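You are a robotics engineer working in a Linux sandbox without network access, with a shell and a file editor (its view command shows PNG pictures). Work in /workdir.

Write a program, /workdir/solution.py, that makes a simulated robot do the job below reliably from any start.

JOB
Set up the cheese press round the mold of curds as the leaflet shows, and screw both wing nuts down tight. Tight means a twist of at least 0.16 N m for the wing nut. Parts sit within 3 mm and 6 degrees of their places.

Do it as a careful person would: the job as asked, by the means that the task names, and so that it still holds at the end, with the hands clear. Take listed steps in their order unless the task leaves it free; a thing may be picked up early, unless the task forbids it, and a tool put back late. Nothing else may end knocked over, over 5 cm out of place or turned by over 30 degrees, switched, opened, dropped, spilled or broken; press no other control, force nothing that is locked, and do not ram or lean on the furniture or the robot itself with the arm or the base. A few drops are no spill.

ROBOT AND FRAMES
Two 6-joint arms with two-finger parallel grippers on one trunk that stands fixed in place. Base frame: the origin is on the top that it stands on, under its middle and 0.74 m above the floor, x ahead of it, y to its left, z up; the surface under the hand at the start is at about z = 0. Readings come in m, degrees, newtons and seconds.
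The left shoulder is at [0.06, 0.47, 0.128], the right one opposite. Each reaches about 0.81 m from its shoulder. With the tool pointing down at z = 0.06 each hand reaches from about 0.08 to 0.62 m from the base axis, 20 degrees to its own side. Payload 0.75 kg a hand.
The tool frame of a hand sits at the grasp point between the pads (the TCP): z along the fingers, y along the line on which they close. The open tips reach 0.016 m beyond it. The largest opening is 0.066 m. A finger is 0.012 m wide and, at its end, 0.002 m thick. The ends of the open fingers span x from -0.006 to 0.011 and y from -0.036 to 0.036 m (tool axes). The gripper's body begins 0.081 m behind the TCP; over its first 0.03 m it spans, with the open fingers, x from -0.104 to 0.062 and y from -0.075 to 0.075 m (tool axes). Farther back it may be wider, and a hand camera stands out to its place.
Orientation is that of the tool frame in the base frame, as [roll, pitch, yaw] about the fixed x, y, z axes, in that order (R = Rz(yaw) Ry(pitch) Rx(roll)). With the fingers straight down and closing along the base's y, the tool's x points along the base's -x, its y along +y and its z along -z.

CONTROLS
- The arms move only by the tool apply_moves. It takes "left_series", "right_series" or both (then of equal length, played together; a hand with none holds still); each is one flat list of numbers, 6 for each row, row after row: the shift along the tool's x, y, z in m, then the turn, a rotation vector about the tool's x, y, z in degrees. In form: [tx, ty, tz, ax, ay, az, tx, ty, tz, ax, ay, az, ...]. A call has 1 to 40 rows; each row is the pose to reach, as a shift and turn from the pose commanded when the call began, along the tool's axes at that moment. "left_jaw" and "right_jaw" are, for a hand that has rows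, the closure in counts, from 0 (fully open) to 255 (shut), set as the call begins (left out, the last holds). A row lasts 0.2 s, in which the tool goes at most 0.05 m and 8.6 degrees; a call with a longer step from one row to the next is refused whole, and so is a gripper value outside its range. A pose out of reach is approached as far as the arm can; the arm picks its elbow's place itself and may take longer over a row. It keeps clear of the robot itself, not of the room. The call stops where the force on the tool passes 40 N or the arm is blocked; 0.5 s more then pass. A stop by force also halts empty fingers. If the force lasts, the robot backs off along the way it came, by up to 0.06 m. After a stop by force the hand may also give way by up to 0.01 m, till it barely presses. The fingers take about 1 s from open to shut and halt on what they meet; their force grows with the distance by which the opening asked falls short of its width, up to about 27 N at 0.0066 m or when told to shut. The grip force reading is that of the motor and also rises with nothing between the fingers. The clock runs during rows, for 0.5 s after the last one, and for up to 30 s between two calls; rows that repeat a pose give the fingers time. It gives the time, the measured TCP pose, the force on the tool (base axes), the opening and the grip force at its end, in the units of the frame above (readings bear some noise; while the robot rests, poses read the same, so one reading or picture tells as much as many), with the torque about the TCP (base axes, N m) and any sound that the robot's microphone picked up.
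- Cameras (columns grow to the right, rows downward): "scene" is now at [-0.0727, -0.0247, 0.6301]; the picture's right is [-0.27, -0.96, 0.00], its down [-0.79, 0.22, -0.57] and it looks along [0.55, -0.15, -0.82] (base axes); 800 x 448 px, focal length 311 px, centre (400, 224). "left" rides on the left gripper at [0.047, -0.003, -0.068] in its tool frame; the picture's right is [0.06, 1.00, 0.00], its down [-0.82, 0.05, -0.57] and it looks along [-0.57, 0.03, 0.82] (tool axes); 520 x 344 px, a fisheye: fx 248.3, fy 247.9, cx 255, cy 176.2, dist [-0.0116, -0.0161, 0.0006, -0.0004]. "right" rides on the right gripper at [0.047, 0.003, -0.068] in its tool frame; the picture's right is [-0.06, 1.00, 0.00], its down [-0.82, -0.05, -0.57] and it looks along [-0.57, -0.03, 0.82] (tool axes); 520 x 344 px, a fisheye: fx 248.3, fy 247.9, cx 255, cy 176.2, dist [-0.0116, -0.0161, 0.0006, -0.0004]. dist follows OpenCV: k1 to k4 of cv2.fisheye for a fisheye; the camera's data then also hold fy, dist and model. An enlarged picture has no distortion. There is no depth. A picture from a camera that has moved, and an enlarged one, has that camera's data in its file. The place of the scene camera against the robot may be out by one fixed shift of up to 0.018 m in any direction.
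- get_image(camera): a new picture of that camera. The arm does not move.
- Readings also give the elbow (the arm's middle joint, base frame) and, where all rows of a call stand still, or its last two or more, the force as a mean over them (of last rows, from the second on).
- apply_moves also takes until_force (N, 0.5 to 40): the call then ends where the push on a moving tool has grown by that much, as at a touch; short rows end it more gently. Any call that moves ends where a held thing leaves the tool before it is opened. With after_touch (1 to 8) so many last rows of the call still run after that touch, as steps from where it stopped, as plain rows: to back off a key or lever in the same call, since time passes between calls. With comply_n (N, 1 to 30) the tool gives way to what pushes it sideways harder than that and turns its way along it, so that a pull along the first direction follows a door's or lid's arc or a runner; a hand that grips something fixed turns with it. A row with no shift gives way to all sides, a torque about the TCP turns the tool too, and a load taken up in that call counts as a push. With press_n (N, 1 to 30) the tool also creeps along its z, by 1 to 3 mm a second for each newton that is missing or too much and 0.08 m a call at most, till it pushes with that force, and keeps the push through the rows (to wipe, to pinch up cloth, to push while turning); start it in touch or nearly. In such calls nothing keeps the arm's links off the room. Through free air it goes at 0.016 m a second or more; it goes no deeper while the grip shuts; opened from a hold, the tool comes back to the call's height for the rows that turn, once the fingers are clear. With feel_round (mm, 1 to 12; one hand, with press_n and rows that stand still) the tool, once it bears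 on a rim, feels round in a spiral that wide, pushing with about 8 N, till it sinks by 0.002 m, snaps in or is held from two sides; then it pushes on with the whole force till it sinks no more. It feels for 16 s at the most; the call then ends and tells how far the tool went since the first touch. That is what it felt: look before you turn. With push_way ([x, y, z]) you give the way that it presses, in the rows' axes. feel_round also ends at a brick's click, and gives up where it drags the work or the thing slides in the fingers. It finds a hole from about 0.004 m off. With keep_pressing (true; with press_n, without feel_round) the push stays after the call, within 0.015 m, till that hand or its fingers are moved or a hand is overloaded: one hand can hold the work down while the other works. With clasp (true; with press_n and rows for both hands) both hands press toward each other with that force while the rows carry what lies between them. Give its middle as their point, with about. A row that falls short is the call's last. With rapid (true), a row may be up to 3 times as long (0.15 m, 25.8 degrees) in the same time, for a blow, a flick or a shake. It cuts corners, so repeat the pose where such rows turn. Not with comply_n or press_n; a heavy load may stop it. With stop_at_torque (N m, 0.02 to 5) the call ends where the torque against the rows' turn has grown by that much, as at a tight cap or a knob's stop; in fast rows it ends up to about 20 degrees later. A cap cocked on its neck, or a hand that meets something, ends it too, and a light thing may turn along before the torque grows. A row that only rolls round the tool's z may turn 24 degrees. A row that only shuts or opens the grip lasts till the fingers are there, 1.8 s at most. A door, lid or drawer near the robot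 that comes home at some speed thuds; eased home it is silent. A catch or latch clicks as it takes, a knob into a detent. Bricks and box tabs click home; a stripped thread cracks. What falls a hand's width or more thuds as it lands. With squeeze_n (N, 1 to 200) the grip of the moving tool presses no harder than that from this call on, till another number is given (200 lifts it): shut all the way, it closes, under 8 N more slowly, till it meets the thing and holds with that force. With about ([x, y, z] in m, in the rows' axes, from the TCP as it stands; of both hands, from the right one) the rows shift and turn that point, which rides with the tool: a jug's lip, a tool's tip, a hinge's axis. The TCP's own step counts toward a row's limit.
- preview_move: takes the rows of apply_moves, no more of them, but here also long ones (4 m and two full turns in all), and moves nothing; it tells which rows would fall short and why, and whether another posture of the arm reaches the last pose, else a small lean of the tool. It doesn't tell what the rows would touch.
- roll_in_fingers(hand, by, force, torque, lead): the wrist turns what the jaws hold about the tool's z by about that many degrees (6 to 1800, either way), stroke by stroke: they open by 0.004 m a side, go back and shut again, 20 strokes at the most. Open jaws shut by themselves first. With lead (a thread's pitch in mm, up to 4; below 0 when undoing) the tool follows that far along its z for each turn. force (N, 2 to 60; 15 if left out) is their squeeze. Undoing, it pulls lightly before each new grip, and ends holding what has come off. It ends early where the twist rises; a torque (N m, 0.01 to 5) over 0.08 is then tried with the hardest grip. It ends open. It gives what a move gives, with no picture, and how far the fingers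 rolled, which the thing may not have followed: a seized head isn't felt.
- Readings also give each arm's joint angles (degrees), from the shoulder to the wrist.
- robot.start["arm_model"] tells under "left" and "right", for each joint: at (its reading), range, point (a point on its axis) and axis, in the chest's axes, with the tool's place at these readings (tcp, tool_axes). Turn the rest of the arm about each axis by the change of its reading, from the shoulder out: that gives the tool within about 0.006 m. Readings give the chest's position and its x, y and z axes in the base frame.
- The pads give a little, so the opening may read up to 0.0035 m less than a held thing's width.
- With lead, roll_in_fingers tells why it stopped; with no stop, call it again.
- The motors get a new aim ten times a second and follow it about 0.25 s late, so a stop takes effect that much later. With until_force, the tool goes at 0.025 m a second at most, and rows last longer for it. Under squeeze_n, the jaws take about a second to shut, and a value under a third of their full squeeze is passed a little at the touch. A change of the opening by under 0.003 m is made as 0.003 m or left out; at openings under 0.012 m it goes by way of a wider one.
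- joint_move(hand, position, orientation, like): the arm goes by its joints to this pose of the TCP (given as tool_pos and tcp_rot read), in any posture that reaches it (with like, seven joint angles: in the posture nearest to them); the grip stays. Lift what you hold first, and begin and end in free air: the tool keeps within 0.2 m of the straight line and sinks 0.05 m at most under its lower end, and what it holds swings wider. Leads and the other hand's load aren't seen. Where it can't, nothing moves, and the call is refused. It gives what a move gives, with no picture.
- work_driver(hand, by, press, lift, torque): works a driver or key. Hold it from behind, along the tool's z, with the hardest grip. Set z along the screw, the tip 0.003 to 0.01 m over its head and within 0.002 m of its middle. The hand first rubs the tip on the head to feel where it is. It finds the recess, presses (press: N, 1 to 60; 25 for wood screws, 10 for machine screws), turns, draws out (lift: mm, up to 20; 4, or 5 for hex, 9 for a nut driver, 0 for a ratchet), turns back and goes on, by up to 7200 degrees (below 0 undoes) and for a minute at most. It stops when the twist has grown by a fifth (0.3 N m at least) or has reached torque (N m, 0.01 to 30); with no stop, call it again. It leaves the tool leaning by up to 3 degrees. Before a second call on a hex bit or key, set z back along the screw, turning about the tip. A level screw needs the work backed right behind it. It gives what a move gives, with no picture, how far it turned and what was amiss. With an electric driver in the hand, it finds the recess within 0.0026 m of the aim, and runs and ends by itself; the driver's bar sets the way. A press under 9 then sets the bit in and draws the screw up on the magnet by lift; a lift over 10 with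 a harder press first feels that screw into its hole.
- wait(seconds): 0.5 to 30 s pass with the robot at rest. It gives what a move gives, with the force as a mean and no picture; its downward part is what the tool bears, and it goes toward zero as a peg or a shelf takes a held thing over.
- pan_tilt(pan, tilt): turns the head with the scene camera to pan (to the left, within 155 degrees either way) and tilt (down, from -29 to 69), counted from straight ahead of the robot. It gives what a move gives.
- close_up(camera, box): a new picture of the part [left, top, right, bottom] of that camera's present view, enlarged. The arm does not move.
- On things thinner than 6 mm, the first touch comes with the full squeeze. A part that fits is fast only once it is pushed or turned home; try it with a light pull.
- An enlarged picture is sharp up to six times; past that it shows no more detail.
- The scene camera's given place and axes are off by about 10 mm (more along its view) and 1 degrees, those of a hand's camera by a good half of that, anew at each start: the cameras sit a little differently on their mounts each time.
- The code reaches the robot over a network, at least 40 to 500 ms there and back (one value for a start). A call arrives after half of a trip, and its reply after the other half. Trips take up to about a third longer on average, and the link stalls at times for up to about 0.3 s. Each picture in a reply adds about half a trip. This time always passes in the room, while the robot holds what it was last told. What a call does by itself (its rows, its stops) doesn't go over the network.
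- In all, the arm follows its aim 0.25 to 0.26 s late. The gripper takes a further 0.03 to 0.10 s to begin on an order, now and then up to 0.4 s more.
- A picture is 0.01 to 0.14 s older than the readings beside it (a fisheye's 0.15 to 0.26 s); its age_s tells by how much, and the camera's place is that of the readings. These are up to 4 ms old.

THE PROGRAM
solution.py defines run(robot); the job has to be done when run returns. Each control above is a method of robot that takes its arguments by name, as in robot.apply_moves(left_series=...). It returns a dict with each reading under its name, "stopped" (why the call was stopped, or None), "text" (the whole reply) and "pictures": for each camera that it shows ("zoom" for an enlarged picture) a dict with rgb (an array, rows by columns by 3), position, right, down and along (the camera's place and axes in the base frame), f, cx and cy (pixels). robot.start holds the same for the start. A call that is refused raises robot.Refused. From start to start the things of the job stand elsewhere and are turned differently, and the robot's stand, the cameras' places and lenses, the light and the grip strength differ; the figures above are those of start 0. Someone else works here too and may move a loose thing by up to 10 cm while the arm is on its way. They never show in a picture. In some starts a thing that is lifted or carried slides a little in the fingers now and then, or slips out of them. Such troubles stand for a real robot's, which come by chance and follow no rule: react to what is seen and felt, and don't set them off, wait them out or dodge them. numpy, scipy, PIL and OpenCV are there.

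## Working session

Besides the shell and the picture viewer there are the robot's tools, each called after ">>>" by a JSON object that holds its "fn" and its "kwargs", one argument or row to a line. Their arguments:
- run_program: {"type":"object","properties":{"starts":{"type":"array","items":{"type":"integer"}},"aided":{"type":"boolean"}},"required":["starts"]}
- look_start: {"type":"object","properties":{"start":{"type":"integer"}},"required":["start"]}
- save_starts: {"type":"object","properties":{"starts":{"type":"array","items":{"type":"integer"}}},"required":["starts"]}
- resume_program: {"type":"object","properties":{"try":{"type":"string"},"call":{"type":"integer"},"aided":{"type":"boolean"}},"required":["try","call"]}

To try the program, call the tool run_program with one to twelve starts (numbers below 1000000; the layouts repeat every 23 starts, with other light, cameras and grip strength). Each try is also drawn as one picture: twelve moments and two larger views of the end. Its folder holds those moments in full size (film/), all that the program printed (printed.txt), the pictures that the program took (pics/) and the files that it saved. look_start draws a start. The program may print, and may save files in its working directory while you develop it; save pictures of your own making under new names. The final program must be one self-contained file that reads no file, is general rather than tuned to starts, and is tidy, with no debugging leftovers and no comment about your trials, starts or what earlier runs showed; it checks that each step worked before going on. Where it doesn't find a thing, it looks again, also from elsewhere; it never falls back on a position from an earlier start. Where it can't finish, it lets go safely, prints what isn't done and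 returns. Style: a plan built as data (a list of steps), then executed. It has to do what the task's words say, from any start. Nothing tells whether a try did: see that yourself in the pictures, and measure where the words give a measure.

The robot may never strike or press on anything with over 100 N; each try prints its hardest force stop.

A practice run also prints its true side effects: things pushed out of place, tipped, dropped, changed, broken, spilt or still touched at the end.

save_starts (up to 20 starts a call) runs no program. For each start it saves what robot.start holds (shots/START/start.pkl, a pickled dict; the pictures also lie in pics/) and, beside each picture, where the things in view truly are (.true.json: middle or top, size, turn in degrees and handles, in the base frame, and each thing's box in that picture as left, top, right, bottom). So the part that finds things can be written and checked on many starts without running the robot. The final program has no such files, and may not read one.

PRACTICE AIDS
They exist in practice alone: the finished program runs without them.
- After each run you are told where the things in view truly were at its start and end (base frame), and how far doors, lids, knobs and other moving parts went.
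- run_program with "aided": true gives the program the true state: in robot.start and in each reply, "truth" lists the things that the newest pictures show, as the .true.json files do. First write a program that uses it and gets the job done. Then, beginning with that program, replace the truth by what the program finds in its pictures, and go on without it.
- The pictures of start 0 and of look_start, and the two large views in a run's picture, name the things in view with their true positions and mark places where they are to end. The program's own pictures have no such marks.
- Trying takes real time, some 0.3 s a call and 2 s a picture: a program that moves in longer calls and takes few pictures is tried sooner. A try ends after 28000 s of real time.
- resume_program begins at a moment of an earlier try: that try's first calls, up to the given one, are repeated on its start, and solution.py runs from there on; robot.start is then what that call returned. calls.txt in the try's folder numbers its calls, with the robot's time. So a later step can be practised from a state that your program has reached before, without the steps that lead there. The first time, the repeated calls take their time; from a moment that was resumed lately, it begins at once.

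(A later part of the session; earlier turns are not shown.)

```bash
cd /workdir; ls; ls src dev runs | head -150; wc -l src/*
```

```text
dev
pics
runs
shots
solution.py
src
start0
dev:
_src.py
aid.py
build.py
data.py
e1.py
e10.py
e11.py
e12.py
e13.py
e2.py
e3.py
e4.py
e5.py
e6.py
e7.py
e8.py
e9.py
ed.py
explib.py
geo.py
lib.py
mont.py
off.py
rec.py
servo.py
servo2.py
servo3.py
servo4.py
sm.py
t10.py
t11.py
t12.py
t13.py
t14.py
t15.py
t16.py
t17.py
t18.py
t19.py
t20.py
t21.py
t22.py
t23.py
t24.py
t25.py
t26.py
t27.py
t28.py
t29.py
t3.py
t30.py
t31.py
t32.py
t33.py
t33b.py
t34.py
t35.py
t36.py
t37.py
t38.py
t39.py
t4.py
t40.py
t41.py
t42.py
t43.py
t44.py
t45.py
t46.py
t47.py
t48.py
t49.py
t5.py
t50.py
t51.py
t6.py
t7.py
t8.py
t9.py
trace.py

runs:
002_start0
003_start0
004_start0
004_start4
005_start4
006_start0
007_start0
008_start0
008_start4
009_start2
009_start3
010_start11
010_start5
011_start11
011_start5
012_start0
012_start1
012_start2
012_start3
012_start4
012_start5
012_start6
012_start7
012_start8
012_start9
013_start10
013_start11
013_start12
013_start13
013_start14
013_start15
013_start16
013_start17
013_start18
013_start19
014_start14
014_start16
014_start19
014_start2
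014_start3
015_start4
016_start4
017_start4
018_start4
019_start4
020_start4
021_start4
022_start4
023_start4
024_start4
025_start0
025_start16
025_start19
026_start4
027_start4
028_start0
028_start16
028_start19
028_start2
028_start3
028_start8
029_start0
029_start1
029_start10
029_start13
029_start15
029_start2
   94 src/a_math.py
  101 src/b_view.py
  155 src/c_shape.py
   53 src/c_things.py
  101 src/c_zkinds.py
  186 src/d_arm.py
  172 src/e_motion.py
   77 src/f_fit.py
   94 src/f_search.py
  104 src/g_calibrate.py
  231 src/h_bench.py
  264 src/i_handle.py
  240 src/k_plan.py
 1872 total
```

```bash
cd /workdir; cat src/a_math.py src/b_view.py src/c_shape.py src/c_things.py src/c_zkinds.py
```

```text
"""Sets up the cheese press as its leaflet shows and screws both wing nuts tight.

The joint readings are some degrees off, so the arms and the cameras are first calibrated on the
press itself. Each part is then found in the pictures, stood upright if it lies, measured in the
fingers, lowered onto its place and checked there. Lengths are in metres, angles in radians, and a
pose is a 4 x 4 matrix in the base frame.
"""
import collections
import contextlib
import copy
import itertools

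import cv2
import numpy as np
from scipy.optimize import least_squares
from scipy.sparse.csgraph import dijkstra
from scipy.spatial import ConvexHull
from scipy.spatial.transform import Rotation

MM = 1e-3
DEG = np.pi / 180
UNITS = np.array([MM] * 3 + [DEG] * 3)
UP = np.array([0.0, 0.0, 1.0])


class Setback(Exception):
    """An attempt did not work; the step may be tried again."""


# ---------------------------------------------------------------- poses

def unit(v):
    v = np.asarray(v, float)
    return v / (np.linalg.norm(v, axis=-1, keepdims=True) + 1e-12)


def pose(rotation=np.eye(3), position=(0, 0, 0)):
    rotation, position = np.asarray(rotation, float), np.asarray(position, float)
    T = np.zeros(np.broadcast_shapes(rotation.shape[:-2], position.shape[:-1]) + (4, 4))
    T[..., :3, :3], T[..., :3, 3], T[..., 3, 3] = rotation, position, 1
    return T


def shift(x=0.0, y=0.0, z=0.0):
    return pose(position=np.stack(np.broadcast_arrays(x, y, z), -1))


def turn(axis, angle):
    """The pose turned about 'x', 'y' or 'z'; the angle may be an array."""
    i, j = {'x': (1, 2), 'y': (2, 0), 'z': (0, 1)}[axis]
    T = np.tile(np.eye(4), np.shape(angle) + (1, 1))
    T[..., i, i] = T[..., j, j] = np.cos(angle)
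    T[..., j, i], T[..., i, j] = np.sin(angle), -np.sin(angle)
    return T


def inverse(T):
    return np.linalg.inv(T)


def carry(T, points):
    """Points, given in the frame of a pose (or of each of several), in the frame around it."""
    return np.asarray(points) @ np.swapaxes(T[..., :3, :3], -1, -2) + (
        T[:3, 3] if T.ndim == 2 else T[..., None, :3, 3])


def nudged(T, step):
    """The pose shifted by step[:3] and turned about its own origin by step[3:]."""
    return pose(cv2.Rodrigues(np.array(step[3:], float))[0] @ T[:3, :3], T[:3, 3] + step[:3])


def difference(T, origin):
    """The step that nudges origin to T."""
    spin = Rotation.from_matrix(T[..., :3, :3] @ origin[:3, :3].T).as_rotvec()
    return np.concatenate([T[..., :3, 3] - origin[:3, 3], spin], -1)


def facing(position, z, x):
    """The pose whose z axis is z and whose x axis is as near to x as it can be."""
    z = unit(z)
    y = unit(np.cross(z, x))
    return pose(np.stack([np.cross(y, z), y, z], -1), position)


def heading(T):
    return np.arctan2(T[1, 0], T[0, 0])


def tilt(T):
    return np.arccos(np.clip(T[2, 2], -1, 1))


def wrapped(angle, period=2 * np.pi):
    return (angle + period / 2) % period - period / 2


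# ---------------------------------------------------------------- pictures

def sample(image, pixels):
    """The image's interpolated values at an array of (column, row) places."""
    flat = pixels.reshape(-1, 2).astype(np.float32)
    padded = np.concatenate([flat, np.zeros((1024 - len(flat) % 1024, 2), np.float32)])
    values = cv2.remap(image, padded.reshape(-1, 1024, 2), None, cv2.INTER_LINEAR,
                       borderMode=cv2.BORDER_REPLICATE)
    return values.reshape((-1,) + image.shape[2:])[:len(flat)].reshape(pixels.shape[:-1] + image.shape[2:])


def blurred(image, sigma):
    return cv2.GaussianBlur(image, (0, 0), sigma)


def peak(before, at, after):
    """Where the parabola through three neighbouring values has its top."""
    return np.clip(0.5 * (before - after) / np.minimum(before - 2 * at + after, -1e-9), -1, 1)


def camera_pose(picture):
    axes = np.array([picture['right'], picture['down'], picture['along']], float).T
    return pose(Rotation.from_matrix(axes).as_matrix(), picture['position'])


def framed(pixels, low, high, least):
    """A box round the pixels, of some least size, within the corners low and high."""
    pixels = np.clip(pixels, low, high)
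    half = np.maximum(np.ptp(pixels, axis=0), least) / 2
    middle = np.clip((pixels.min(0) + pixels.max(0)) / 2, low + half, high - half)
    return np.round([*(middle - half), *(middle + half)]).astype(int).tolist()


class View:
    """An undistorted picture with its camera's pose, the colour of white in it and the bodies that screen it."""

    def __init__(self, picture, T, white=None, screens=()):
        self.T, self.white, self.screens = T, white, screens
        self.f = float(picture['f'])
        self.centre = np.array([picture['cx'], picture['cy']], float) - 0.5
        self.rgb = blurred(np.asarray(picture['rgb'], np.float32), 0.7)
        self.size = np.array(self.rgb.shape[1::-1])

    @property
    def eye(self):
        return self.T[:3, 3]

    def project(self, points, T=None):
        T = self.T if T is None else T
        local = (points - T[:3, 3]) @ T[:3, :3]
        return local[..., :2] / np.maximum(local[..., 2:], 1e-3) * self.f + self.centre

    def rays(self, pixels, T=None):
        T = self.T if T is None else T
        flat = (pixels - self.centre) / self.f
        return np.concatenate([flat, np.ones_like(flat[..., :1])], -1) @ T[:3, :3].T

    def on_level(self, pixels, z, T=None):
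        """Where the pixels' rays meet the level z."""
        T = self.T if T is None else T
        rays = self.rays(pixels, T)
        return T[:3, 3] + rays * (z - T[2, 3]) / np.minimum(rays[..., 2:], -1e-3)

    def shows(self, points, border=2):
        pixels = self.project(points)
        return np.all((pixels > border) & (pixels < self.size - 1 - border), -1)

    def scale(self, point):
        """Pixels to the metre at a point."""
        return self.f / max((point - self.eye) @ self.T[:3, 2], 1e-3)

    def from_above(self, T, xs, ys):
        """The picture spread out on the x-y plane of a pose, x along its rows."""
        grid = np.stack(np.broadcast_arrays(xs[:, None], ys, 0.0), -1)
        points = carry(T, grid)
        return sample(self.rgb, self.project(points)) * self.shows(points)[..., None]

    def across(self, points, tangents):
        """The pixels of points on lines, and the lines' normals in the picture."""
        pixels = self.project(points)
        along = unit(self.project(points + 0.1 * MM * tangents) - pixels)
        return pixels, np.stack([along[..., 1], -along[..., 0]], -1)

    def edges(self, points, tangents, reach):
        """The best edge within reach (pixels) of each point: its pixel, its normal and its contrast."""
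        pixels, normals = self.across(points, tangents)
        steps = np.arange(-np.ceil(reach) - 1.5, np.ceil(reach) + 1.6, 0.5)
        sideways = normals[:, None, None, ::-1] * [1, -1] * np.arange(-2, 3)[:, None]
        strips = pixels[:, None, None] + normals[:, None, None] * steps[:, None, None] + sideways
        shades = sample(self.rgb, strips)
        slopes = (shades[:, 2:] - shades[:, :-2]) / (shades.mean((1, 2, 3), keepdims=True) + 30)
        steps = steps[1:-1]
        contrast = np.linalg.norm(slopes.mean(2), axis=-1) - 0.5 * np.linalg.norm(slopes.std(2), axis=-1)
        crest = np.zeros_like(contrast, bool)
        crest[:, 1:-1] = (contrast[:, 1:-1] >= contrast[:, :-2]) & (contrast[:, 1:-1] > contrast[:, 2:])
        merit = crest * np.sqrt(np.maximum(contrast, 0)) * np.exp(-0.7 * (steps / reach) ** 2)
        i, k = np.arange(len(points)), np.clip(merit.argmax(1), 1, len(steps) - 2)
        offsets = steps[k] + 0.5 * peak(contrast[i, k - 1], contrast[i, k], contrast[i, k + 1])
        return pixels + normals * offsets[:, None], normals, contrast[i, k] * crest[i, k]


# ---------------------------------------------------------------- shapes

def outside(a, b):
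    """The signed distance from a solid, given those from two square-meeting bounds of it."""
    return np.hypot(np.maximum(a, 0), np.maximum(b, 0)) + np.minimum(np.maximum(a, b), 0)


def line(a, b, spacing):
    """Points along a line, and their tangents."""
    a, b = np.asarray(a, float), np.asarray(b, float)
    count = max(1, int(np.linalg.norm(b - a) / spacing))
    return a + (b - a) * (np.arange(count)[:, None] + 0.5) / count, np.tile(unit(b - a), (count, 1))


def joined(pieces):
    return tuple(np.concatenate(column) for column in zip(*pieces))


class Tube:
    """An upright cylinder, with a bore if inner is not zero."""

    def __init__(self, inner, outer, bottom, top, at=(0, 0)):
        self.inner, self.outer, self.bottom, self.top = inner, outer, bottom, top
        self.at = np.array([*at, 0.0])

    def distance(self, points):
        radius = np.hypot(points[..., 0] - self.at[0], points[..., 1] - self.at[1])
        sideways = np.maximum(radius - self.outer, self.inner - radius if self.inner else -np.inf)
        return outside(sideways, np.maximum(self.bottom - points[..., 2], points[..., 2] - self.top))

    def circle(self, radius, z, spacing):
        angles = np.linspace(0, 2 * np.pi, max(12, int(2 * np.pi * radius / spacing)), endpoint=False)
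        spokes = np.stack([np.cos(angles), np.sin(angles), 0 * angles], -1)
        return self.at + radius * spokes + z * UP, np.cross(UP, spokes)

    def outline(self, eye, spacing):
        pieces = [self.circle(radius, z, spacing)
                  for radius in (self.inner, self.outer) if radius for z in (self.bottom, self.top)]
        toward = (eye - self.at) * [1, 1, 0]
        cosine = self.outer / max(np.linalg.norm(toward), 1e-9)
        for side in (-1, 1) if cosine < 1 else ():
            spoke = cosine * unit(toward) + side * np.sqrt(1 - cosine ** 2) * np.cross(UP, unit(toward))
            foot = self.at + self.outer * spoke
            pieces.append(line(foot + self.bottom * UP, foot + self.top * UP, spacing))
        return joined(pieces)

    def skin(self, spacing):
        levels = np.linspace(self.bottom, self.top, 2 + int((self.top - self.bottom) / spacing))
        return np.concatenate([self.circle(self.outer, z, spacing)[0] for z in levels])


class Hull:
    """The convex solid round some corners, grown by a radius that rounds its edges."""

    def __init__(self, corners, rounding=0.0):
        hull = ConvexHull(corners)
        self.rounding, self.planes = rounding, np.unique(hull.equations.round(7), axis=0)
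        self.edges = [(hull.points[np.delete(hull.simplices[i], k)], hull.equations[[i, j], :3])
                      for i, others in enumerate(hull.neighbors) for k, j in enumerate(others)
                      if i < j and hull.equations[i, :3] @ hull.equations[j, :3] < 0.98]

    def distance(self, points):
        heights = points @ self.planes[:, :3].T + self.planes[:, 3]
        if self.rounding:
            return np.linalg.norm(np.maximum(heights, 0), axis=-1) + np.minimum(heights.max(-1), 0) - self.rounding
        return heights.max(-1)

    def outline(self, eye, spacing):
        pieces = []
        for ends, normals in self.edges:
            fronts = normals @ (eye - ends[0]) > 0
            if fronts[0] != fronts[1] or (fronts[0] and not self.rounding):
                aside = unit(np.cross(ends[1] - ends[0], eye - ends[0]))
                pieces.append(line(*(ends + self.rounding * aside * np.sign(aside @ normals.sum(0))), spacing))
        return joined(pieces)

    def skin(self, spacing):
        grown = [ends + self.rounding * normals.sum(0) for ends, normals in self.edges]
        return np.concatenate([line(*ends, spacing)[0] for ends in grown] + [np.unique(np.vstack(grown), axis=0)])


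def corners(xs, ys, zs):
    return list(itertools.product(xs, ys, zs))


def block(length, width, bottom, top, rounding=0.0):
    xs, ys = np.outer([length / 2 - rounding, width / 2 - rounding], [-1, 1])
    return Hull(corners(xs, ys, (bottom + rounding, top - rounding)), rounding)


class Body:
    """Solids at a pose. Marks are solids that add edges but no bulk, such as holes."""

    def __init__(self, solids, marks=()):
        self.solids, self.marks, self.T = solids, marks, np.eye(4)
        self.rims = [solid.skin(0.01) for solid in solids]
        skin = np.concatenate(self.rims)
        self.middle, self.half = (skin.max(0) + skin.min(0)) / 2, np.ptp(skin, axis=0) / 2

    def at(self, T):
        moved = copy.copy(self)
        moved.T = T
        return moved

    @property
    def centre(self):
        return carry(self.T, self.middle)

    @property
    def leads(self):
        """The points that have to hit their marks when the body is put in its place."""
        return carry(self.T, [mark.at for mark in self.marks] or [np.zeros(3)])

    def distance(self, points, exact_within=0.05):
        local = (points - self.T[:3, 3]) @ self.T[:3, :3]
        distance = (np.abs(local - self.middle) - self.half).max(-1)
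        near = distance < exact_within
        if near.any():
            distance[near] = np.min([solid.distance(local[near]) for solid in self.solids], 0)
        return distance

    def skin(self, spacing):
        return carry(self.T, np.concatenate([solid.skin(spacing) for solid in self.solids]))

    def outline(self, eye, spacing, others=()):
        """Points and tangents of the edges that can be seen from the eye."""
        local_eye = carry(inverse(self.T), eye)
        points, tangents = joined([s.outline(local_eye, spacing) for s in (*self.solids, *self.marks)])
        points, tangents = carry(self.T, points), tangents @ self.T[:3, :3].T
        seen = ~hidden(points, eye, [self], -0.15 * MM)
        seen[seen] = ~hidden(points[seen], eye, others, 0.0)
        return points[seen], tangents[seen]


def hidden(points, eye, bodies, margin):
    """Which of the points have one of the bodies between themselves and the eye."""
    rays, length = unit(eye - points), np.linalg.norm(eye - points, axis=-1)
    gone, blocked = np.full(len(points), 0.4 * MM), np.zeros(len(points), bool)
    active = np.arange(len(points) if len(bodies) else 0)
    for step in range(40):
        if not len(active):
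            break
        ahead = points[active] + rays[active] * gone[active, None]
        room = np.min([body.distance(ahead, 5 * MM) for body in bodies], 0)
        blocked[active] = room < margin
        gone[active] += np.maximum(room, 0.6 * MM + 0.03 * MM * step)
        active = active[~blocked[active] & (gone[active] < length[active])]
    return blocked


def surroundings(body, margin):
    """The corners of a box round a body."""
    return carry(body.T, body.middle + np.array(corners(*[(-1, 1)] * 3)) * (body.half + margin))


# ---------------------------------------------------------------- the press, the room and the gripper

SLAB = np.array([0.16, 0.25, 0.033])
ROD_SIDE, ROD_TOP = 0.1, 0.191
PRESS = Body([block(SLAB[0], SLAB[1], 0.003, SLAB[2], 0.003)]
             + [Tube(0, radius, bottom, top, (0, y)) for y in (-ROD_SIDE, ROD_SIDE)
                for radius, bottom, top in ((0.0039, SLAB[2], ROD_TOP - 2 * MM), (0.003, ROD_TOP - 2 * MM, ROD_TOP))])
LEAFLET = Body([Hull(corners((0.24, 0.42), (-0.3, 0.3), [0]) + corners((0.39, 0.42), (-0.3, 0.3), [0.27]))])
BOARD_TOP = 0.01
BOARD = Body([block(0.33, 0.28, 0, BOARD_TOP, 0.002)])
PEGS = Body([Tube(0, 0.004, BOARD_TOP, 0.018, (-0.115, y)) for y in (0.03, 0.09)])
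TABLE = Body([block(3, 3, -0.1, 0)])
STAND = Body([Tube(0, 0.045, 0, 0.7)] + [Tube(0, radius, 0, top, (0.06, y)) for y in (-0.47, 0.47)
                                         for radius, top in ((0.095, 0.02), (0.07, 0.08))])
FOOT_ZONE = Body([block(0.22, 0.195, -0.25, -0.02, 0.063)])

OPENING, TIP = 0.066, 0.016
FINGER = np.array(corners((-0.006, 0.007), (0, 0.002), [TIP]) + corners((-0.021, 0.023), [0.025], [-0.033])
                  + corners((-0.028, 0.03), (0.002, 0.026), (-0.048, -0.062)))
PALM = np.array([[x, y, -0.1, 0.022] for x in (-0.012, 0.016) for y in np.linspace(-0.056, 0.056, 5)]
                + [[0.05, 0, -0.078, 0.02], [-0.088, 0, -0.113, 0.029], [-0.055, 0, -0.125, 0.03],
                   [0, 0, -0.145, 0.045], [0, 0, -0.2, 0.05]])
HAND = Body([Hull(corners((-0.11, 0.07), (-0.075, 0.075), (-0.2, -0.06)))])


def floors(bodies):
    """The table, and the boards among some bodies."""
    return [TABLE, *(body for body in bodies if body.solids is BOARD.solids)]


def fingers(gap):
    """The two fingers in the tool's frame."""
    return Body([Hull((FINGER + [0, gap / 2, 0]) * [1, side, 1]) for side in (-1, 1)])


# ---------------------------------------------------------------- the parts, each with its origin under its middle

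def millimetres(*sizes):
    return np.array(sizes) * MM


WING = millimetres((7.5, 2.4), (20, 8.4), (21, 10.5), (20.7, 19.5), (19.2, 22.2), (16, 22.8), (13.4, 21.2), (7.8, 12.2))
PAN = Body([Tube(*millimetres(*ring)) for ring in ((66.8, 69.8, 0, 21.7), (0, 68, 0, 3.5), (50.8, 53, 3, 6.3), (53, 54.5, 3, 10))])
MOLD = Body([Tube(*millimetres(47.5, 50, 1, 85)), Tube(*millimetres(0, 47.5, 0, 50))])
FOLLOWER = Body([Tube(*millimetres(0, 46, 1.5, 10)), Tube(*millimetres(0, 12.5, 10, 31.5))])
PUSHER = Body([Tube(*millimetres(13.5, 20.85, 0.6, 23)), Tube(*millimetres(0, 20.85, 23, 49.2))])
BAR = Body([block(*millimetres(239.6, 35.55, 0.3, 19.7))],
           [Tube(*millimetres(0, 5, 20, 20), (x, 0)) for x in (-ROD_SIDE, ROD_SIDE)])
COLLAR = Body([Tube(*millimetres(4.6, 10.95, 0.8, 13.2))])
NUT = Body([Tube(*millimetres(4.8, 8.9, 0.6, 12.4))]
           + [Hull([(side * x, y, z) for x, z in WING for y in millimetres(-1.8, 1.8)]) for side in (-1, 1)])


def turns(tilts, yaw_step, spins=(0,), yaw_range=360):
    """Turns of a part: spun about its axis, tilted, then turned about the upright; in degrees."""
    return [turn('z', yaw * DEG) @ turn('x', tilted * DEG) @ turn('z', spin * DEG)
            for tilted in tilts for yaw in range(0, yaw_range, yaw_step) for spin in spins]


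def pinches(place, width, depths, leans, slacks=(14,)):
    """Grips about a pose on a part, closing along its y and leaning about it; in mm and degrees.

    The depth is how far the finger tips reach beyond that pose, the slack how much wider they open.
    """
    return [Grip(place @ turn('y', np.pi + lean * DEG) @ shift(z=depth * MM - TIP), width * MM,
                 (width + slack) * MM, (depths[0] - depth) / 10 + (slacks[0] - slack) / 10)
            for depth in depths for lean in leans for slack in slacks]


def wall_pinches(radius, top, width, depth):
    return [grip for side in (-1, 1)
            for grip in pinches(shift(*millimetres(0, side * radius, top - depth + 7)), width, [7], range(-20, 21, 5))]


def end_pinches(length, depths, leans, slacks):
    """Grips on the two end faces of a round part."""
    return [grip for side in (-1, 1) for grip in pinches(
        shift(z=length / 2 * MM) @ turn('x', side * np.pi / 2), length, depths, leans, slacks)]


def scoops():
    """Grips on the wings of a nut that lie flat on something: the finger tips go right down to it."""
    grips = []
    for side, lean in itertools.product((-90, 90), np.arange(-37.5, 38, 7.5)):
        depth = (1.1 - 6.5 * abs(np.sin(lean * DEG))) / np.cos(lean * DEG)
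        grips += pinches(WING_TIPS, 42, [depth], [side + lean], (14, 8))
    return [grip._replace(sink=2 * MM) for grip in grips]


def dearer(grips, cost):
    return [grip._replace(cost=grip.cost + cost) for grip in grips]


# A kind of part has: its shape and number, its tint, the turns in which it usually or seldom lies, the
# turns that leave it alike, how far it may shift in the fingers, grips to mount it and to turn it over,
# and the tilts from which it settles upright when it is let go.
Kind = collections.namedtuple('Kind', 'shape count tint usual odd symmetries play grips turning settling',
                              defaults=([], [0]))
# A grip has: the tool's pose on the part, the part's width there, the fingers' opening beforehand, its cost,
# how far the finger tips may press on what is under the part, and how far above its rest the part is let go.
Grip = collections.namedtuple('Grip', 'T width opening cost sink hover', defaults=(0.0, 0.0))
UPRIGHT, ROUND, TWO_WAYS = [np.eye(4)], turns([0], 10), turns([0], 180)
SOME_LEAN, ANY_LEAN = np.arange(-30, 31, 7.5), np.arange(-180, 180, 7.5)
ALONG_X = turn('z', np.pi / 2)
WING_TIPS = shift(z=15 * MM) @ ALONG_X
ONE_WING = [grip._replace(hover=3.5 * MM) for side in (-1, 1) for grip in pinches(
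    shift(side * 16.3 * MM, 0, 14.8 * MM) @ turn('y', side * 58 * DEG) @ ALONG_X, 15.8, [7, 5, 3],
    [face + lean for face in (-90, 90) for lean in range(-40, 41, 10)], (9, 5))]
PLAY = (3, 0.7, 3, 3, 8, 3)
KINDS = {
    'pan': Kind(PAN, 1, 'plain', UPRIGHT, turns([7], 45), ROUND, (1.5, 0.4, 2, 0.4, 0.6, 3),
                wall_pinches(68.3, 22, 3, 15)),
    'mold': Kind(MOLD, 1, 'plain', UPRIGHT, turns([8], 45), ROUND, PLAY, wall_pinches(48.75, 85, 3, 24)),
    'follower': Kind(FOLLOWER, 1, 'yellow', UPRIGHT, turns([10], 45), ROUND, PLAY,
                     pinches(shift(z=23 * MM), 25, [8], SOME_LEAN)),
    'pusher': Kind(PUSHER, 1, 'wood', UPRIGHT + turns([90], 10), [turn('x', np.pi), *turns([20], 45)], ROUND, PLAY,
                   pinches(shift(z=32 * MM), 42, [12], SOME_LEAN, (16, 10)),
                   pinches(shift(z=28 * MM) @ ALONG_X, 42, [10, 6], ANY_LEAN, (16, 10))
                   + dearer(end_pinches(50, [0, -8], [0], (12, 7)), 3), [0, 10]),
    'bar': Kind(BAR, 1, 'brown', turns([0], 4, yaw_range=180), [], TWO_WAYS, PLAY,
                pinches(shift(z=10 * MM), 36, [6, 4], range(-25, 26, 5), (16, 10))),
    'collar': Kind(COLLAR, 2, 'black', UPRIGHT + turns([45], 30) + turns([90], 30, yaw_range=180), turns([25, 65], 30),
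                   ROUND + [shift(z=14 * MM) @ T for T in turns([180], 10)], PLAY,
                   pinches(shift(z=7 * MM), 22, [5, 3, 1], SOME_LEAN, (14, 8)),
                   pinches(shift(z=7 * MM) @ ALONG_X, 22, [5, 3, 1], ANY_LEAN, (14, 8))
                   + dearer(end_pinches(14, [4, 0, -3], [0], (10, 6)), 3), [0, 15, 30]),
    'nut': Kind(NUT, 2, 'yellow', turns([0], 20, yaw_range=180) + turns([90, 135], 20),
                turns([25, 65, 115, 160], 20) + turns([90], 20, (-20, 20)), TWO_WAYS, (3, 1, 3, 9, 9, 9),
                pinches(shift(z=10 * MM), 18, [6, 4], [0], (14, 8)),
                pinches(WING_TIPS, 42, [7, 5, 3], ANY_LEAN, (14, 8))
                + end_pinches(13, [6, 3, 0, -2, -4], range(-40, 41, 10), (10, 6)) + dearer(ONE_WING, 1)
                + dearer(pinches(shift(z=9 * MM), 18, [4, 1], range(-60, 61, 10), (12, 6)), 2) + dearer(scoops(), 4),
                [0, 15, -15, 30, -30]),
}


def name_of(body):
    return next(name for name, kind in KINDS.items() if kind.shape.solids is body.solids)


def kind_of(body):
    return KINDS[name_of(body)]


def upright(body):
    """The body in that of its like poses which has its top most nearly up."""
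    return body.at(max((body.T @ T for T in kind_of(body).symmetries), key=lambda T: round(T[2, 2], 6)))


def squared(body, level):
    """The body stood exactly upright on a level."""
    return body.at(shift(*body.T[:2, 3], level) @ turn('z', heading(body.T)))
```

```bash
cd /workdir; cat src/d_arm.py src/e_motion.py
```

```text
# ---------------------------------------------------------------- arms

JOINTS = [0, 1, 3, 4, 5, 6]
TOOL_AXES = pose([[0, 0, 1], [0, 1, 0], [-1, 0, 0]])
ELBOW_CRANK = np.arctan2(0.06, 0.3)
DEAD_BAND = np.array([0.1, 0.3, 0.4, 0.22, 0.18, 0.1]) * DEG
DEAD_BAND_BY_REACH = np.array([0, 1.1, 0, 0, 0, 0]) * DEG


class Linkage:
    """The kinematics of an arm with a given shoulder, link lengths and errors of its joint readings."""

    def __init__(self, shoulder, links, offsets=np.zeros(6)):
        self.shoulder, self.links, self.offsets = shoulder, links, offsets

    def frames(self, q):
        """The frames at the elbow, at the wrist and at the tool."""
        a = np.moveaxis(q + self.offsets, -1, 0)
        upper, fore, hand = self.links
        elbow = (self.shoulder @ turn('z', a[0]) @ turn('y', a[1] + ELBOW_CRANK) @ shift(z=upper)
                 @ turn('y', a[2] - ELBOW_CRANK - np.pi / 2))
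        wrist = elbow @ shift(fore) @ turn('x', a[3]) @ turn('y', a[4])
        return elbow, wrist, wrist @ turn('x', a[5]) @ shift(hand) @ TOOL_AXES

    def forward(self, q):
        return self.frames(q)[2]

    def solve(self, T):
        """The joint readings for tool poses, not a number where they are out of reach."""
        upper, fore, hand = self.links
        T = inverse(self.shoulder) @ T
        x, y, z = np.moveaxis(T[..., :3, 3] - hand * T[..., :3, 2], -1, 0)
        waist, level = np.arctan2(y, x), np.hypot(x, y)
        cosine = (level ** 2 + z ** 2 - upper ** 2 - fore ** 2) / (2 * upper * fore)
        bend = np.arccos(np.where(np.abs(cosine) <= 1, cosine, np.nan))
        lean = np.arctan2(level, z) - np.arctan2(fore * np.sin(bend), upper + fore * np.cos(bend))
        rest = turn('y', np.pi / 2 - lean - bend) @ turn('z', -waist) @ T @ TOOL_AXES.T
        angles = [waist, lean - ELBOW_CRANK, bend + ELBOW_CRANK, np.arctan2(rest[..., 1, 0], -rest[..., 2, 0]),
                  np.arccos(np.clip(rest[..., 0, 0], -1, 1)), np.arctan2(rest[..., 0, 1], rest[..., 0, 2])]
        return wrapped(np.stack(angles, -1) - self.offsets)


class Friction:
    """A Kalman filter for each joint: how far its command leads its reading, and how wide its dead band is."""

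    def __init__(self):
        self.scale = np.ones(6)
        self.forget()

    def forget(self):
        self.lead = np.zeros(6)
        self.doubt = np.tile(np.diag([DEG, 0.35]) ** 2, (6, 1, 1))

    def learn(self, band, moved):
        size, moving = np.linalg.norm(moved), np.abs(moved) > 0.15 * DEG
        self.doubt += np.diag([0.04 * DEG + 0.03 * size, 0.01 + 0.1 * size]) ** 2
        slopes = np.stack([np.ones(6), band * np.sign(np.where(moving, moved, self.lead))], -1)
        slopes *= (moving | (np.abs(self.lead) > band * self.scale))[:, None]
        shared = np.einsum('nij,nj->ni', self.doubt, slopes)
        gain = shared / ((shared * slopes).sum(1, keepdims=True) + (0.2 * DEG) ** 2)
        miss = self.lead - slopes[:, 1] * self.scale
        self.lead -= gain[:, 0] * miss
        self.scale = np.clip(self.scale + gain[:, 1] * miss, 0.3, 2.5)
        self.doubt -= gain[:, :, None] * shared[:, None]


class Arm(Linkage):
    """One arm as calibrated. Its linkage `given` is the one by which the robot reads and commands it."""

    def __init__(self, robot, side):
        self.robot, self.side, self.readings = robot, side, robot.start
        self.outward = 1 if side == 'left' else -1
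        model = robot.start['arm_model'][side]
        shoulder, elbow, wrist = np.array(model['point'])[[1, 3, 5]]
        super().__init__(pose(position=shoulder + np.round(robot.start['chest position'], 3)),
                         np.linalg.norm([elbow - shoulder, wrist - elbow, model['tcp'] - wrist], axis=1))
        self.given = Linkage(self.shoulder, self.links)
        self.limits = np.array(model['range'])[JOINTS] * DEG
        self.limits[2], self.limits[4, 0] = (24 * DEG, 174 * DEG), 12 * DEG
        self.lens = robot.start['pictures'][side]
        self.mount = self.given_mount = inverse(self.T) @ camera_pose(self.lens)
        self.friction = Friction()
        self.white = self.load = self.move = None

    def leeway(self, q):
        """How far joint angles are from the limits, a stretched elbow and a straight wrist."""
        return np.nan_to_num(np.minimum(q - self.limits[:, 0], self.limits[:, 1] - q).min(-1), nan=-1.0)

    @property
    def q(self):
        turned = Rotation.from_euler('xyz', self.readings[self.side + '_tcp_rot'], degrees=True)
        return self.given.solve(pose(turned.as_matrix(), self.readings[self.side + '_tool_pos']))

    @property
    def T(self):
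        return self.forward(self.q)

    @property
    def gap(self):
        return self.readings[self.side + '_finger_gap']

    @property
    def grips(self):
        """Whether the fingers are shut on something."""
        return self.gap > 0.7 * MM and self.readings[self.side + '_gripper_force'] > 8

    @property
    def force(self):
        return np.array(self.readings[self.side + '_ft_force'])

    @property
    def twist(self):
        """The torque against a roll about the tool's z."""
        return -self.T[:3, 2] @ self.readings[self.side + '_ft_torque']

    def look(self, points):
        """An enlarged picture from the hand's camera of the part of its view that holds the points."""
        local = carry(inverse(self.T @ self.mount), points)
        angles = np.arctan2(np.linalg.norm(local[:, :2], axis=1, keepdims=True), local[:, 2:])
        pixels = self.lens['f'] * angles * unit(local[:, :2]) + [self.lens['cx'], self.lens['cy']]
        inset = np.array([60, 0])
        box = framed(pixels, inset, np.array(self.lens['rgb'].shape[1::-1]) - inset, 50)
        picture = self.robot.close_up(camera=self.side, box=box)['pictures']['zoom']
        return View(picture, self.T @ self.mount, self.white, [fingers(self.gap).at(self.T)] + self.carried())

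    def carried(self):
        return [self.load.at(self.T @ self.load.T)] if self.load else []

    def dead_band(self, q):
        wrist = self.frames(q)[1][..., :2, 3]
        reach = np.linalg.norm(wrist - self.shoulder[:2, 3], axis=-1, keepdims=True)
        return DEAD_BAND + DEAD_BAND_BY_REACH * np.maximum(reach - 0.18, 0)

    def rows(self, aims):
        """The rows, in the robot's terms, that command the joints to some aims; they turn on past 180 degrees."""
        steps = inverse(self.given.forward(self.q + self.friction.lead)) @ self.given.forward(np.array(aims))
        rows = difference(steps, np.eye(4)) / ([1] * 3 + [DEG] * 3)
        for before, spin in zip(rows[:, 3:], rows[1:, 3:]):
            if np.linalg.norm(spin - before) > 180:
                spin -= 360 * unit(spin)
        return rows

    def command(self, rows, **options):
        """One call with rows in the robot's terms. Returns why it was stopped, if it was."""
        self.readings = self.robot.apply_moves(**{self.side + '_series': np.ravel(rows).tolist()}, **options)
        if self.readings['stopped']:
            self.friction.forget()
        elif 'out of reach' in self.readings['text']:
            self.friction.forget()
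            raise Setback(f'the {self.side} arm cannot reach there')
        return self.readings['stopped']

    def roll(self, angle, step=22 * DEG, **options):
        """Turns the last joint and leaves the commands of the others as they are."""
        rows = 1 + int(abs(angle) / step)
        shares = np.minimum(np.arange(1, rows + 3) / rows, 1)
        aim = self.q + self.friction.lead + angle * np.eye(6)[5]
        stopped = self.command(np.outer(shares, angle / DEG * np.eye(6)[5]), **options)
        if not stopped:
            self.friction.lead = aim - self.q
        return stopped

    def set_gap(self, gap):
        self.roll(0.0, **{self.side + '_jaw': int(round(255 * (1 - np.clip(gap / OPENING, 0, 1))))})
        self.friction.doubt[:, 0, 0] += (0.3 * DEG) ** 2

    def send(self, path, free=True, **options):
        """One call that takes the joints along a path, leading each by its friction.

        Nothing is learnt from it unless the hand is free. Returns why it was stopped, if it was.
        """
        before, friction = self.q, self.friction
        bands, aims, last = self.dead_band(path) * friction.scale, [], before
        lead = np.clip(friction.lead, -bands[0], bands[0])
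        for q, band in zip(path, bands):
            moving = np.abs(q - last) > 0.06 * DEG
            lead, last = np.where(moving, np.sign(q - last) * band, lead), np.where(moving, q, last)
            aims.append(q + lead)
        stopped = self.command(self.rows(aims), **options)
        if not stopped:
            friction.lead = aims[-1] - self.q
            if free:
                friction.learn(self.dead_band(self.q), self.q - before)
        return stopped


# ---------------------------------------------------------------- ways through the room

ROW_SHIFT, ROW_TURN = 0.035, 7 * DEG
STANDOFF = 0.04
JOINT_COST = np.array([1.0, 1.0, 1.0, 0.3, 0.4, 0.15])


def hand_balls(gap, load=None):
    """Balls (x, y, z, radius) that fill the gripper and its load, in the tool's frame."""
    fine = fingers(gap).skin(3 * MM)
    points = [fingers(gap).skin(12 * MM), fine[fine[:, 2] > 6 * MM]] + ([load.skin(12 * MM)] if load else [])
    return np.concatenate([PALM, np.pad(np.concatenate(points), ((0, 0), (0, 1)))])


def clearance(arm, q, balls, obstacles):
    """How far the arm stays from the obstacles, for each row of joint angles."""
    elbow, wrist, tool = arm.frames(q)
    forearm = carry(elbow, np.linspace(0.06, 0.26, 6)[:, None] * [1, 0, 0])
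    centres = np.concatenate([carry(tool, balls[:, :3]), forearm], -2)
    radii = np.concatenate([balls[:, 3], np.full(6, 0.04)])
    return np.min([(body.distance(centres, 0.08) - radii).min(-1) for body in obstacles], 0)


def joint_line(arm, a, b, step=ROW_SHIFT, turn_step=ROW_TURN):
    """Rows from joint angles a to b, none of which moves the tool by more than a step."""
    tools = arm.forward(np.linspace(a, b, 21))
    moves = difference(inverse(tools[:-1]) @ tools[1:], np.eye(4))
    rows = 20 * max(np.linalg.norm(moves[:, :3], axis=1).max() / step,
                    np.linalg.norm(moves[:, 3:], axis=1).max() / turn_step)
    return np.linspace(a, b, int(rows) + 2)[1:]


def foot_room(arm, q, balls):
    """About how far the hand stays from the zone round the arm's foot that the robot keeps it out of."""
    return clearance(arm.given, q, balls, [FOOT_ZONE.at(arm.given.shoulder)])


def raised(arm, T, height):
    """A tool pose raised by a height: straight up or, near the arm's foot, slanting away from that."""
    away = (T - arm.shoulder)[:2, 3]
    return shift(*unit(away) * height / 2 * (np.linalg.norm(away) < 0.17), height) @ T


def admitted(arm, T, gap):
    """Whether the robot lets the hand, opened to a gap, come down to a pose near the arm's foot."""
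    if foot_room(arm, arm.solve(T), hand_balls(gap)) > 0.02:
        return True
    if abs(arm.gap - gap) > 3 * MM:
        arm.set_gap(gap)
    T = shift(*3 * MM * unit((arm.shoulder - T)[:2, 3])) @ T
    way = arm.solve(np.array([shift(0.06, 0, 0.1) @ T, T @ shift(z=-STANDOFF), T, raised(arm, T, STANDOFF)]))
    way = way[np.isfinite(way).all(1)]
    rows = arm.rows([*joint_line(arm, arm.q, way[0], 0.1, 20 * DEG), *way[1:]])
    return "robot's body" not in arm.robot.preview_move(**{arm.side + '_series': rows.ravel().tolist()})['text']


def detours(arm, ends):
    """Joint angles beside the line between two ends, drawn back and up, with the tool's lean kept."""
    lifts = shift(*np.transpose(corners((0, -0.08, -0.15), [0], (0.02, 0.06, 0.11, 0.17))))
    steps = np.array([[waist * arm.outward, shoulder, elbow, 0, -shoulder - elbow, 0] for waist, shoulder, elbow
                      in corners((0, 18), (0, -7, -15, -28, -45), (-15, 0, 15, 35))]) * DEG
    vias = (np.linspace(*ends, 3)[:, None] + steps).reshape(-1, 6)
    vias[:, 4] = np.minimum(vias[:, 4], arm.limits[4, 1] - 4 * DEG)
    vias = np.concatenate([vias, arm.solve(lifts[:, None] @ arm.forward(ends)).reshape(-1, 6)])
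    return vias[arm.leeway(vias) > 3 * DEG]


def route(arm, goal, balls, obstacles, margin, allowed=None):
    """The corners of the shortest way to joint angles that keeps a margin round the obstacles."""
    def room(q):
        return np.minimum(clearance(arm, q, balls, obstacles), foot_room(arm, q, balls))

    def blocked(i, j):
        q = joint_line(arm, stops[i], stops[j], 12 * MM, 6 * DEG)
        if allowed and not allowed(arm.forward(q)).all():
            return True
        gone = np.arange(1, len(q) + 1)
        wanted = np.minimum(margin, np.minimum(needed[i] + 2 * MM * gone, needed[j] + 2 * MM * (len(q) - gone)))
        return any(np.any(room(q[k::4]) < wanted[k::4]) for k in (2, 0, 1, 3) if k < len(q))

    ends = np.array([arm.q, goal])
    vias = detours(arm, ends)
    if allowed:
        vias = vias[allowed(arm.forward(vias))]
    stops = np.concatenate([ends, vias[room(vias) > margin + 5 * MM]])
    needed = np.minimum(room(stops) - 2 * MM, margin)
    costs = np.linalg.norm((stops[:, None] - stops) * JOINT_COST, axis=-1) + 0.1
    clear = set()
    for _ in range(400):
        before = dijkstra(costs, indices=0, return_predecessors=True)[1]
        if before[1] < 0:
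            break
        way = [1]
        while way[0]:
            way.insert(0, before[way[0]])
        for i, j in zip(way, way[1:]):
            if (i, j) not in clear and blocked(i, j):
                costs[i, j] = np.inf
                costs[[i, j]] *= 1.05
                break
            clear.add((i, j))
        else:
            return stops[way[1:]]
    raise Setback(f'the {arm.side} arm finds no free way')


def follow(arm, goal, step=ROW_SHIFT, **options):
    """Moves straight by the joints, starting gently, and comes to rest. Returns why it was stopped, if it was."""
    line = joint_line(arm, arm.q, goal, step)
    rows = np.concatenate([[(arm.q + line[0]) / 2], line, [goal]])
    for part in np.array_split(rows, 1 + len(rows) // 40):
        stopped = arm.send(part, **options)
        if stopped:
            return stopped
    return None


def straight(arm, T, step=10 * MM):
    """Rows of joint angles that take the tool along a straight line to a pose, or None if the arm cannot."""
    start = arm.T
    whole = difference(T, start)
    rows = 1 + int(max(np.linalg.norm(whole[:3]) / step, np.linalg.norm(whole[3:]) / (4 * DEG)))
    path = arm.solve(np.array([nudged(start, whole * share) for share in np.linspace(0, 1, rows + 1)[1:]]))
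    return path if np.abs(np.diff([arm.q, *path], axis=0)).max() < 45 * DEG else None


def slide(arm, T, step=10 * MM, **options):
    """Takes the tool along a straight line to a pose near by."""
    path = straight(arm, T, step)
    if path is None:
        raise Setback(f'the {arm.side} arm cannot reach there')
    stopped = arm.send(np.concatenate([path, path[-1:]]), **options)
    if stopped:
        raise Setback(f'the {arm.side} arm was stopped: {stopped}')


def rise_by(arm, height, step=10 * MM):
    """Raises the tool by a height, or by as much of it as the arm can."""
    for rise in np.arange(height, 5 * MM, -0.01):
        T = raised(arm, arm.T, rise)
        if arm.leeway(arm.solve(T)) > 0.5 * DEG and straight(arm, T) is not None:
            slide(arm, T, step)
            return


def align(arm, T, points, tolerance):
    """Corrects the tool's pose till some points that ride with it are where that pose would have them."""
    def miss():
        return np.linalg.norm((carry(T, points) - carry(arm.T, points)) * [1, 1, 0.5], axis=-1).max()

    for attempt in range(6):
        if miss() < tolerance:
            return
        slide(arm, T)
        force = np.linalg.norm(arm.force)
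        if attempt and miss() > (6 * MM if force < 15 else 3 * MM if force < 22 else tolerance):
            raise Setback(f'the {arm.side} hand is held back')


def viewpoints(arm, aim, distance, obstacles, margin, chance, size=1500):
    """Joint angles, drawn by chance, from which the hand's camera looks down on a point."""
    draw = chance.uniform
    tools = (turn('z', draw(-np.pi, np.pi, size)) @ turn('y', np.pi + draw(0, 50 * DEG, size))
             @ turn('z', draw(-np.pi, np.pi, size)))
    sights = distance * draw(0.8, 1.2, (size, 1)) * unit(draw([-0.25, -0.6, 1], [0.25, -0.25, 1], (size, 3)))
    tools[:, :3, 3] = aim - np.einsum('nij,nj->ni', tools[:, :3, :3], carry(arm.mount, sights))
    q = arm.solve(tools)
    q = q[(arm.leeway(q) > 8 * DEG) & (unit((tools @ arm.mount)[:, :3, 3] - aim)[:, 2] > 0.7)]
    balls = hand_balls(OPENING)
    return q[(clearance(arm, q, balls, obstacles) > margin) & (foot_room(arm, q, balls) > 0.02)]
```

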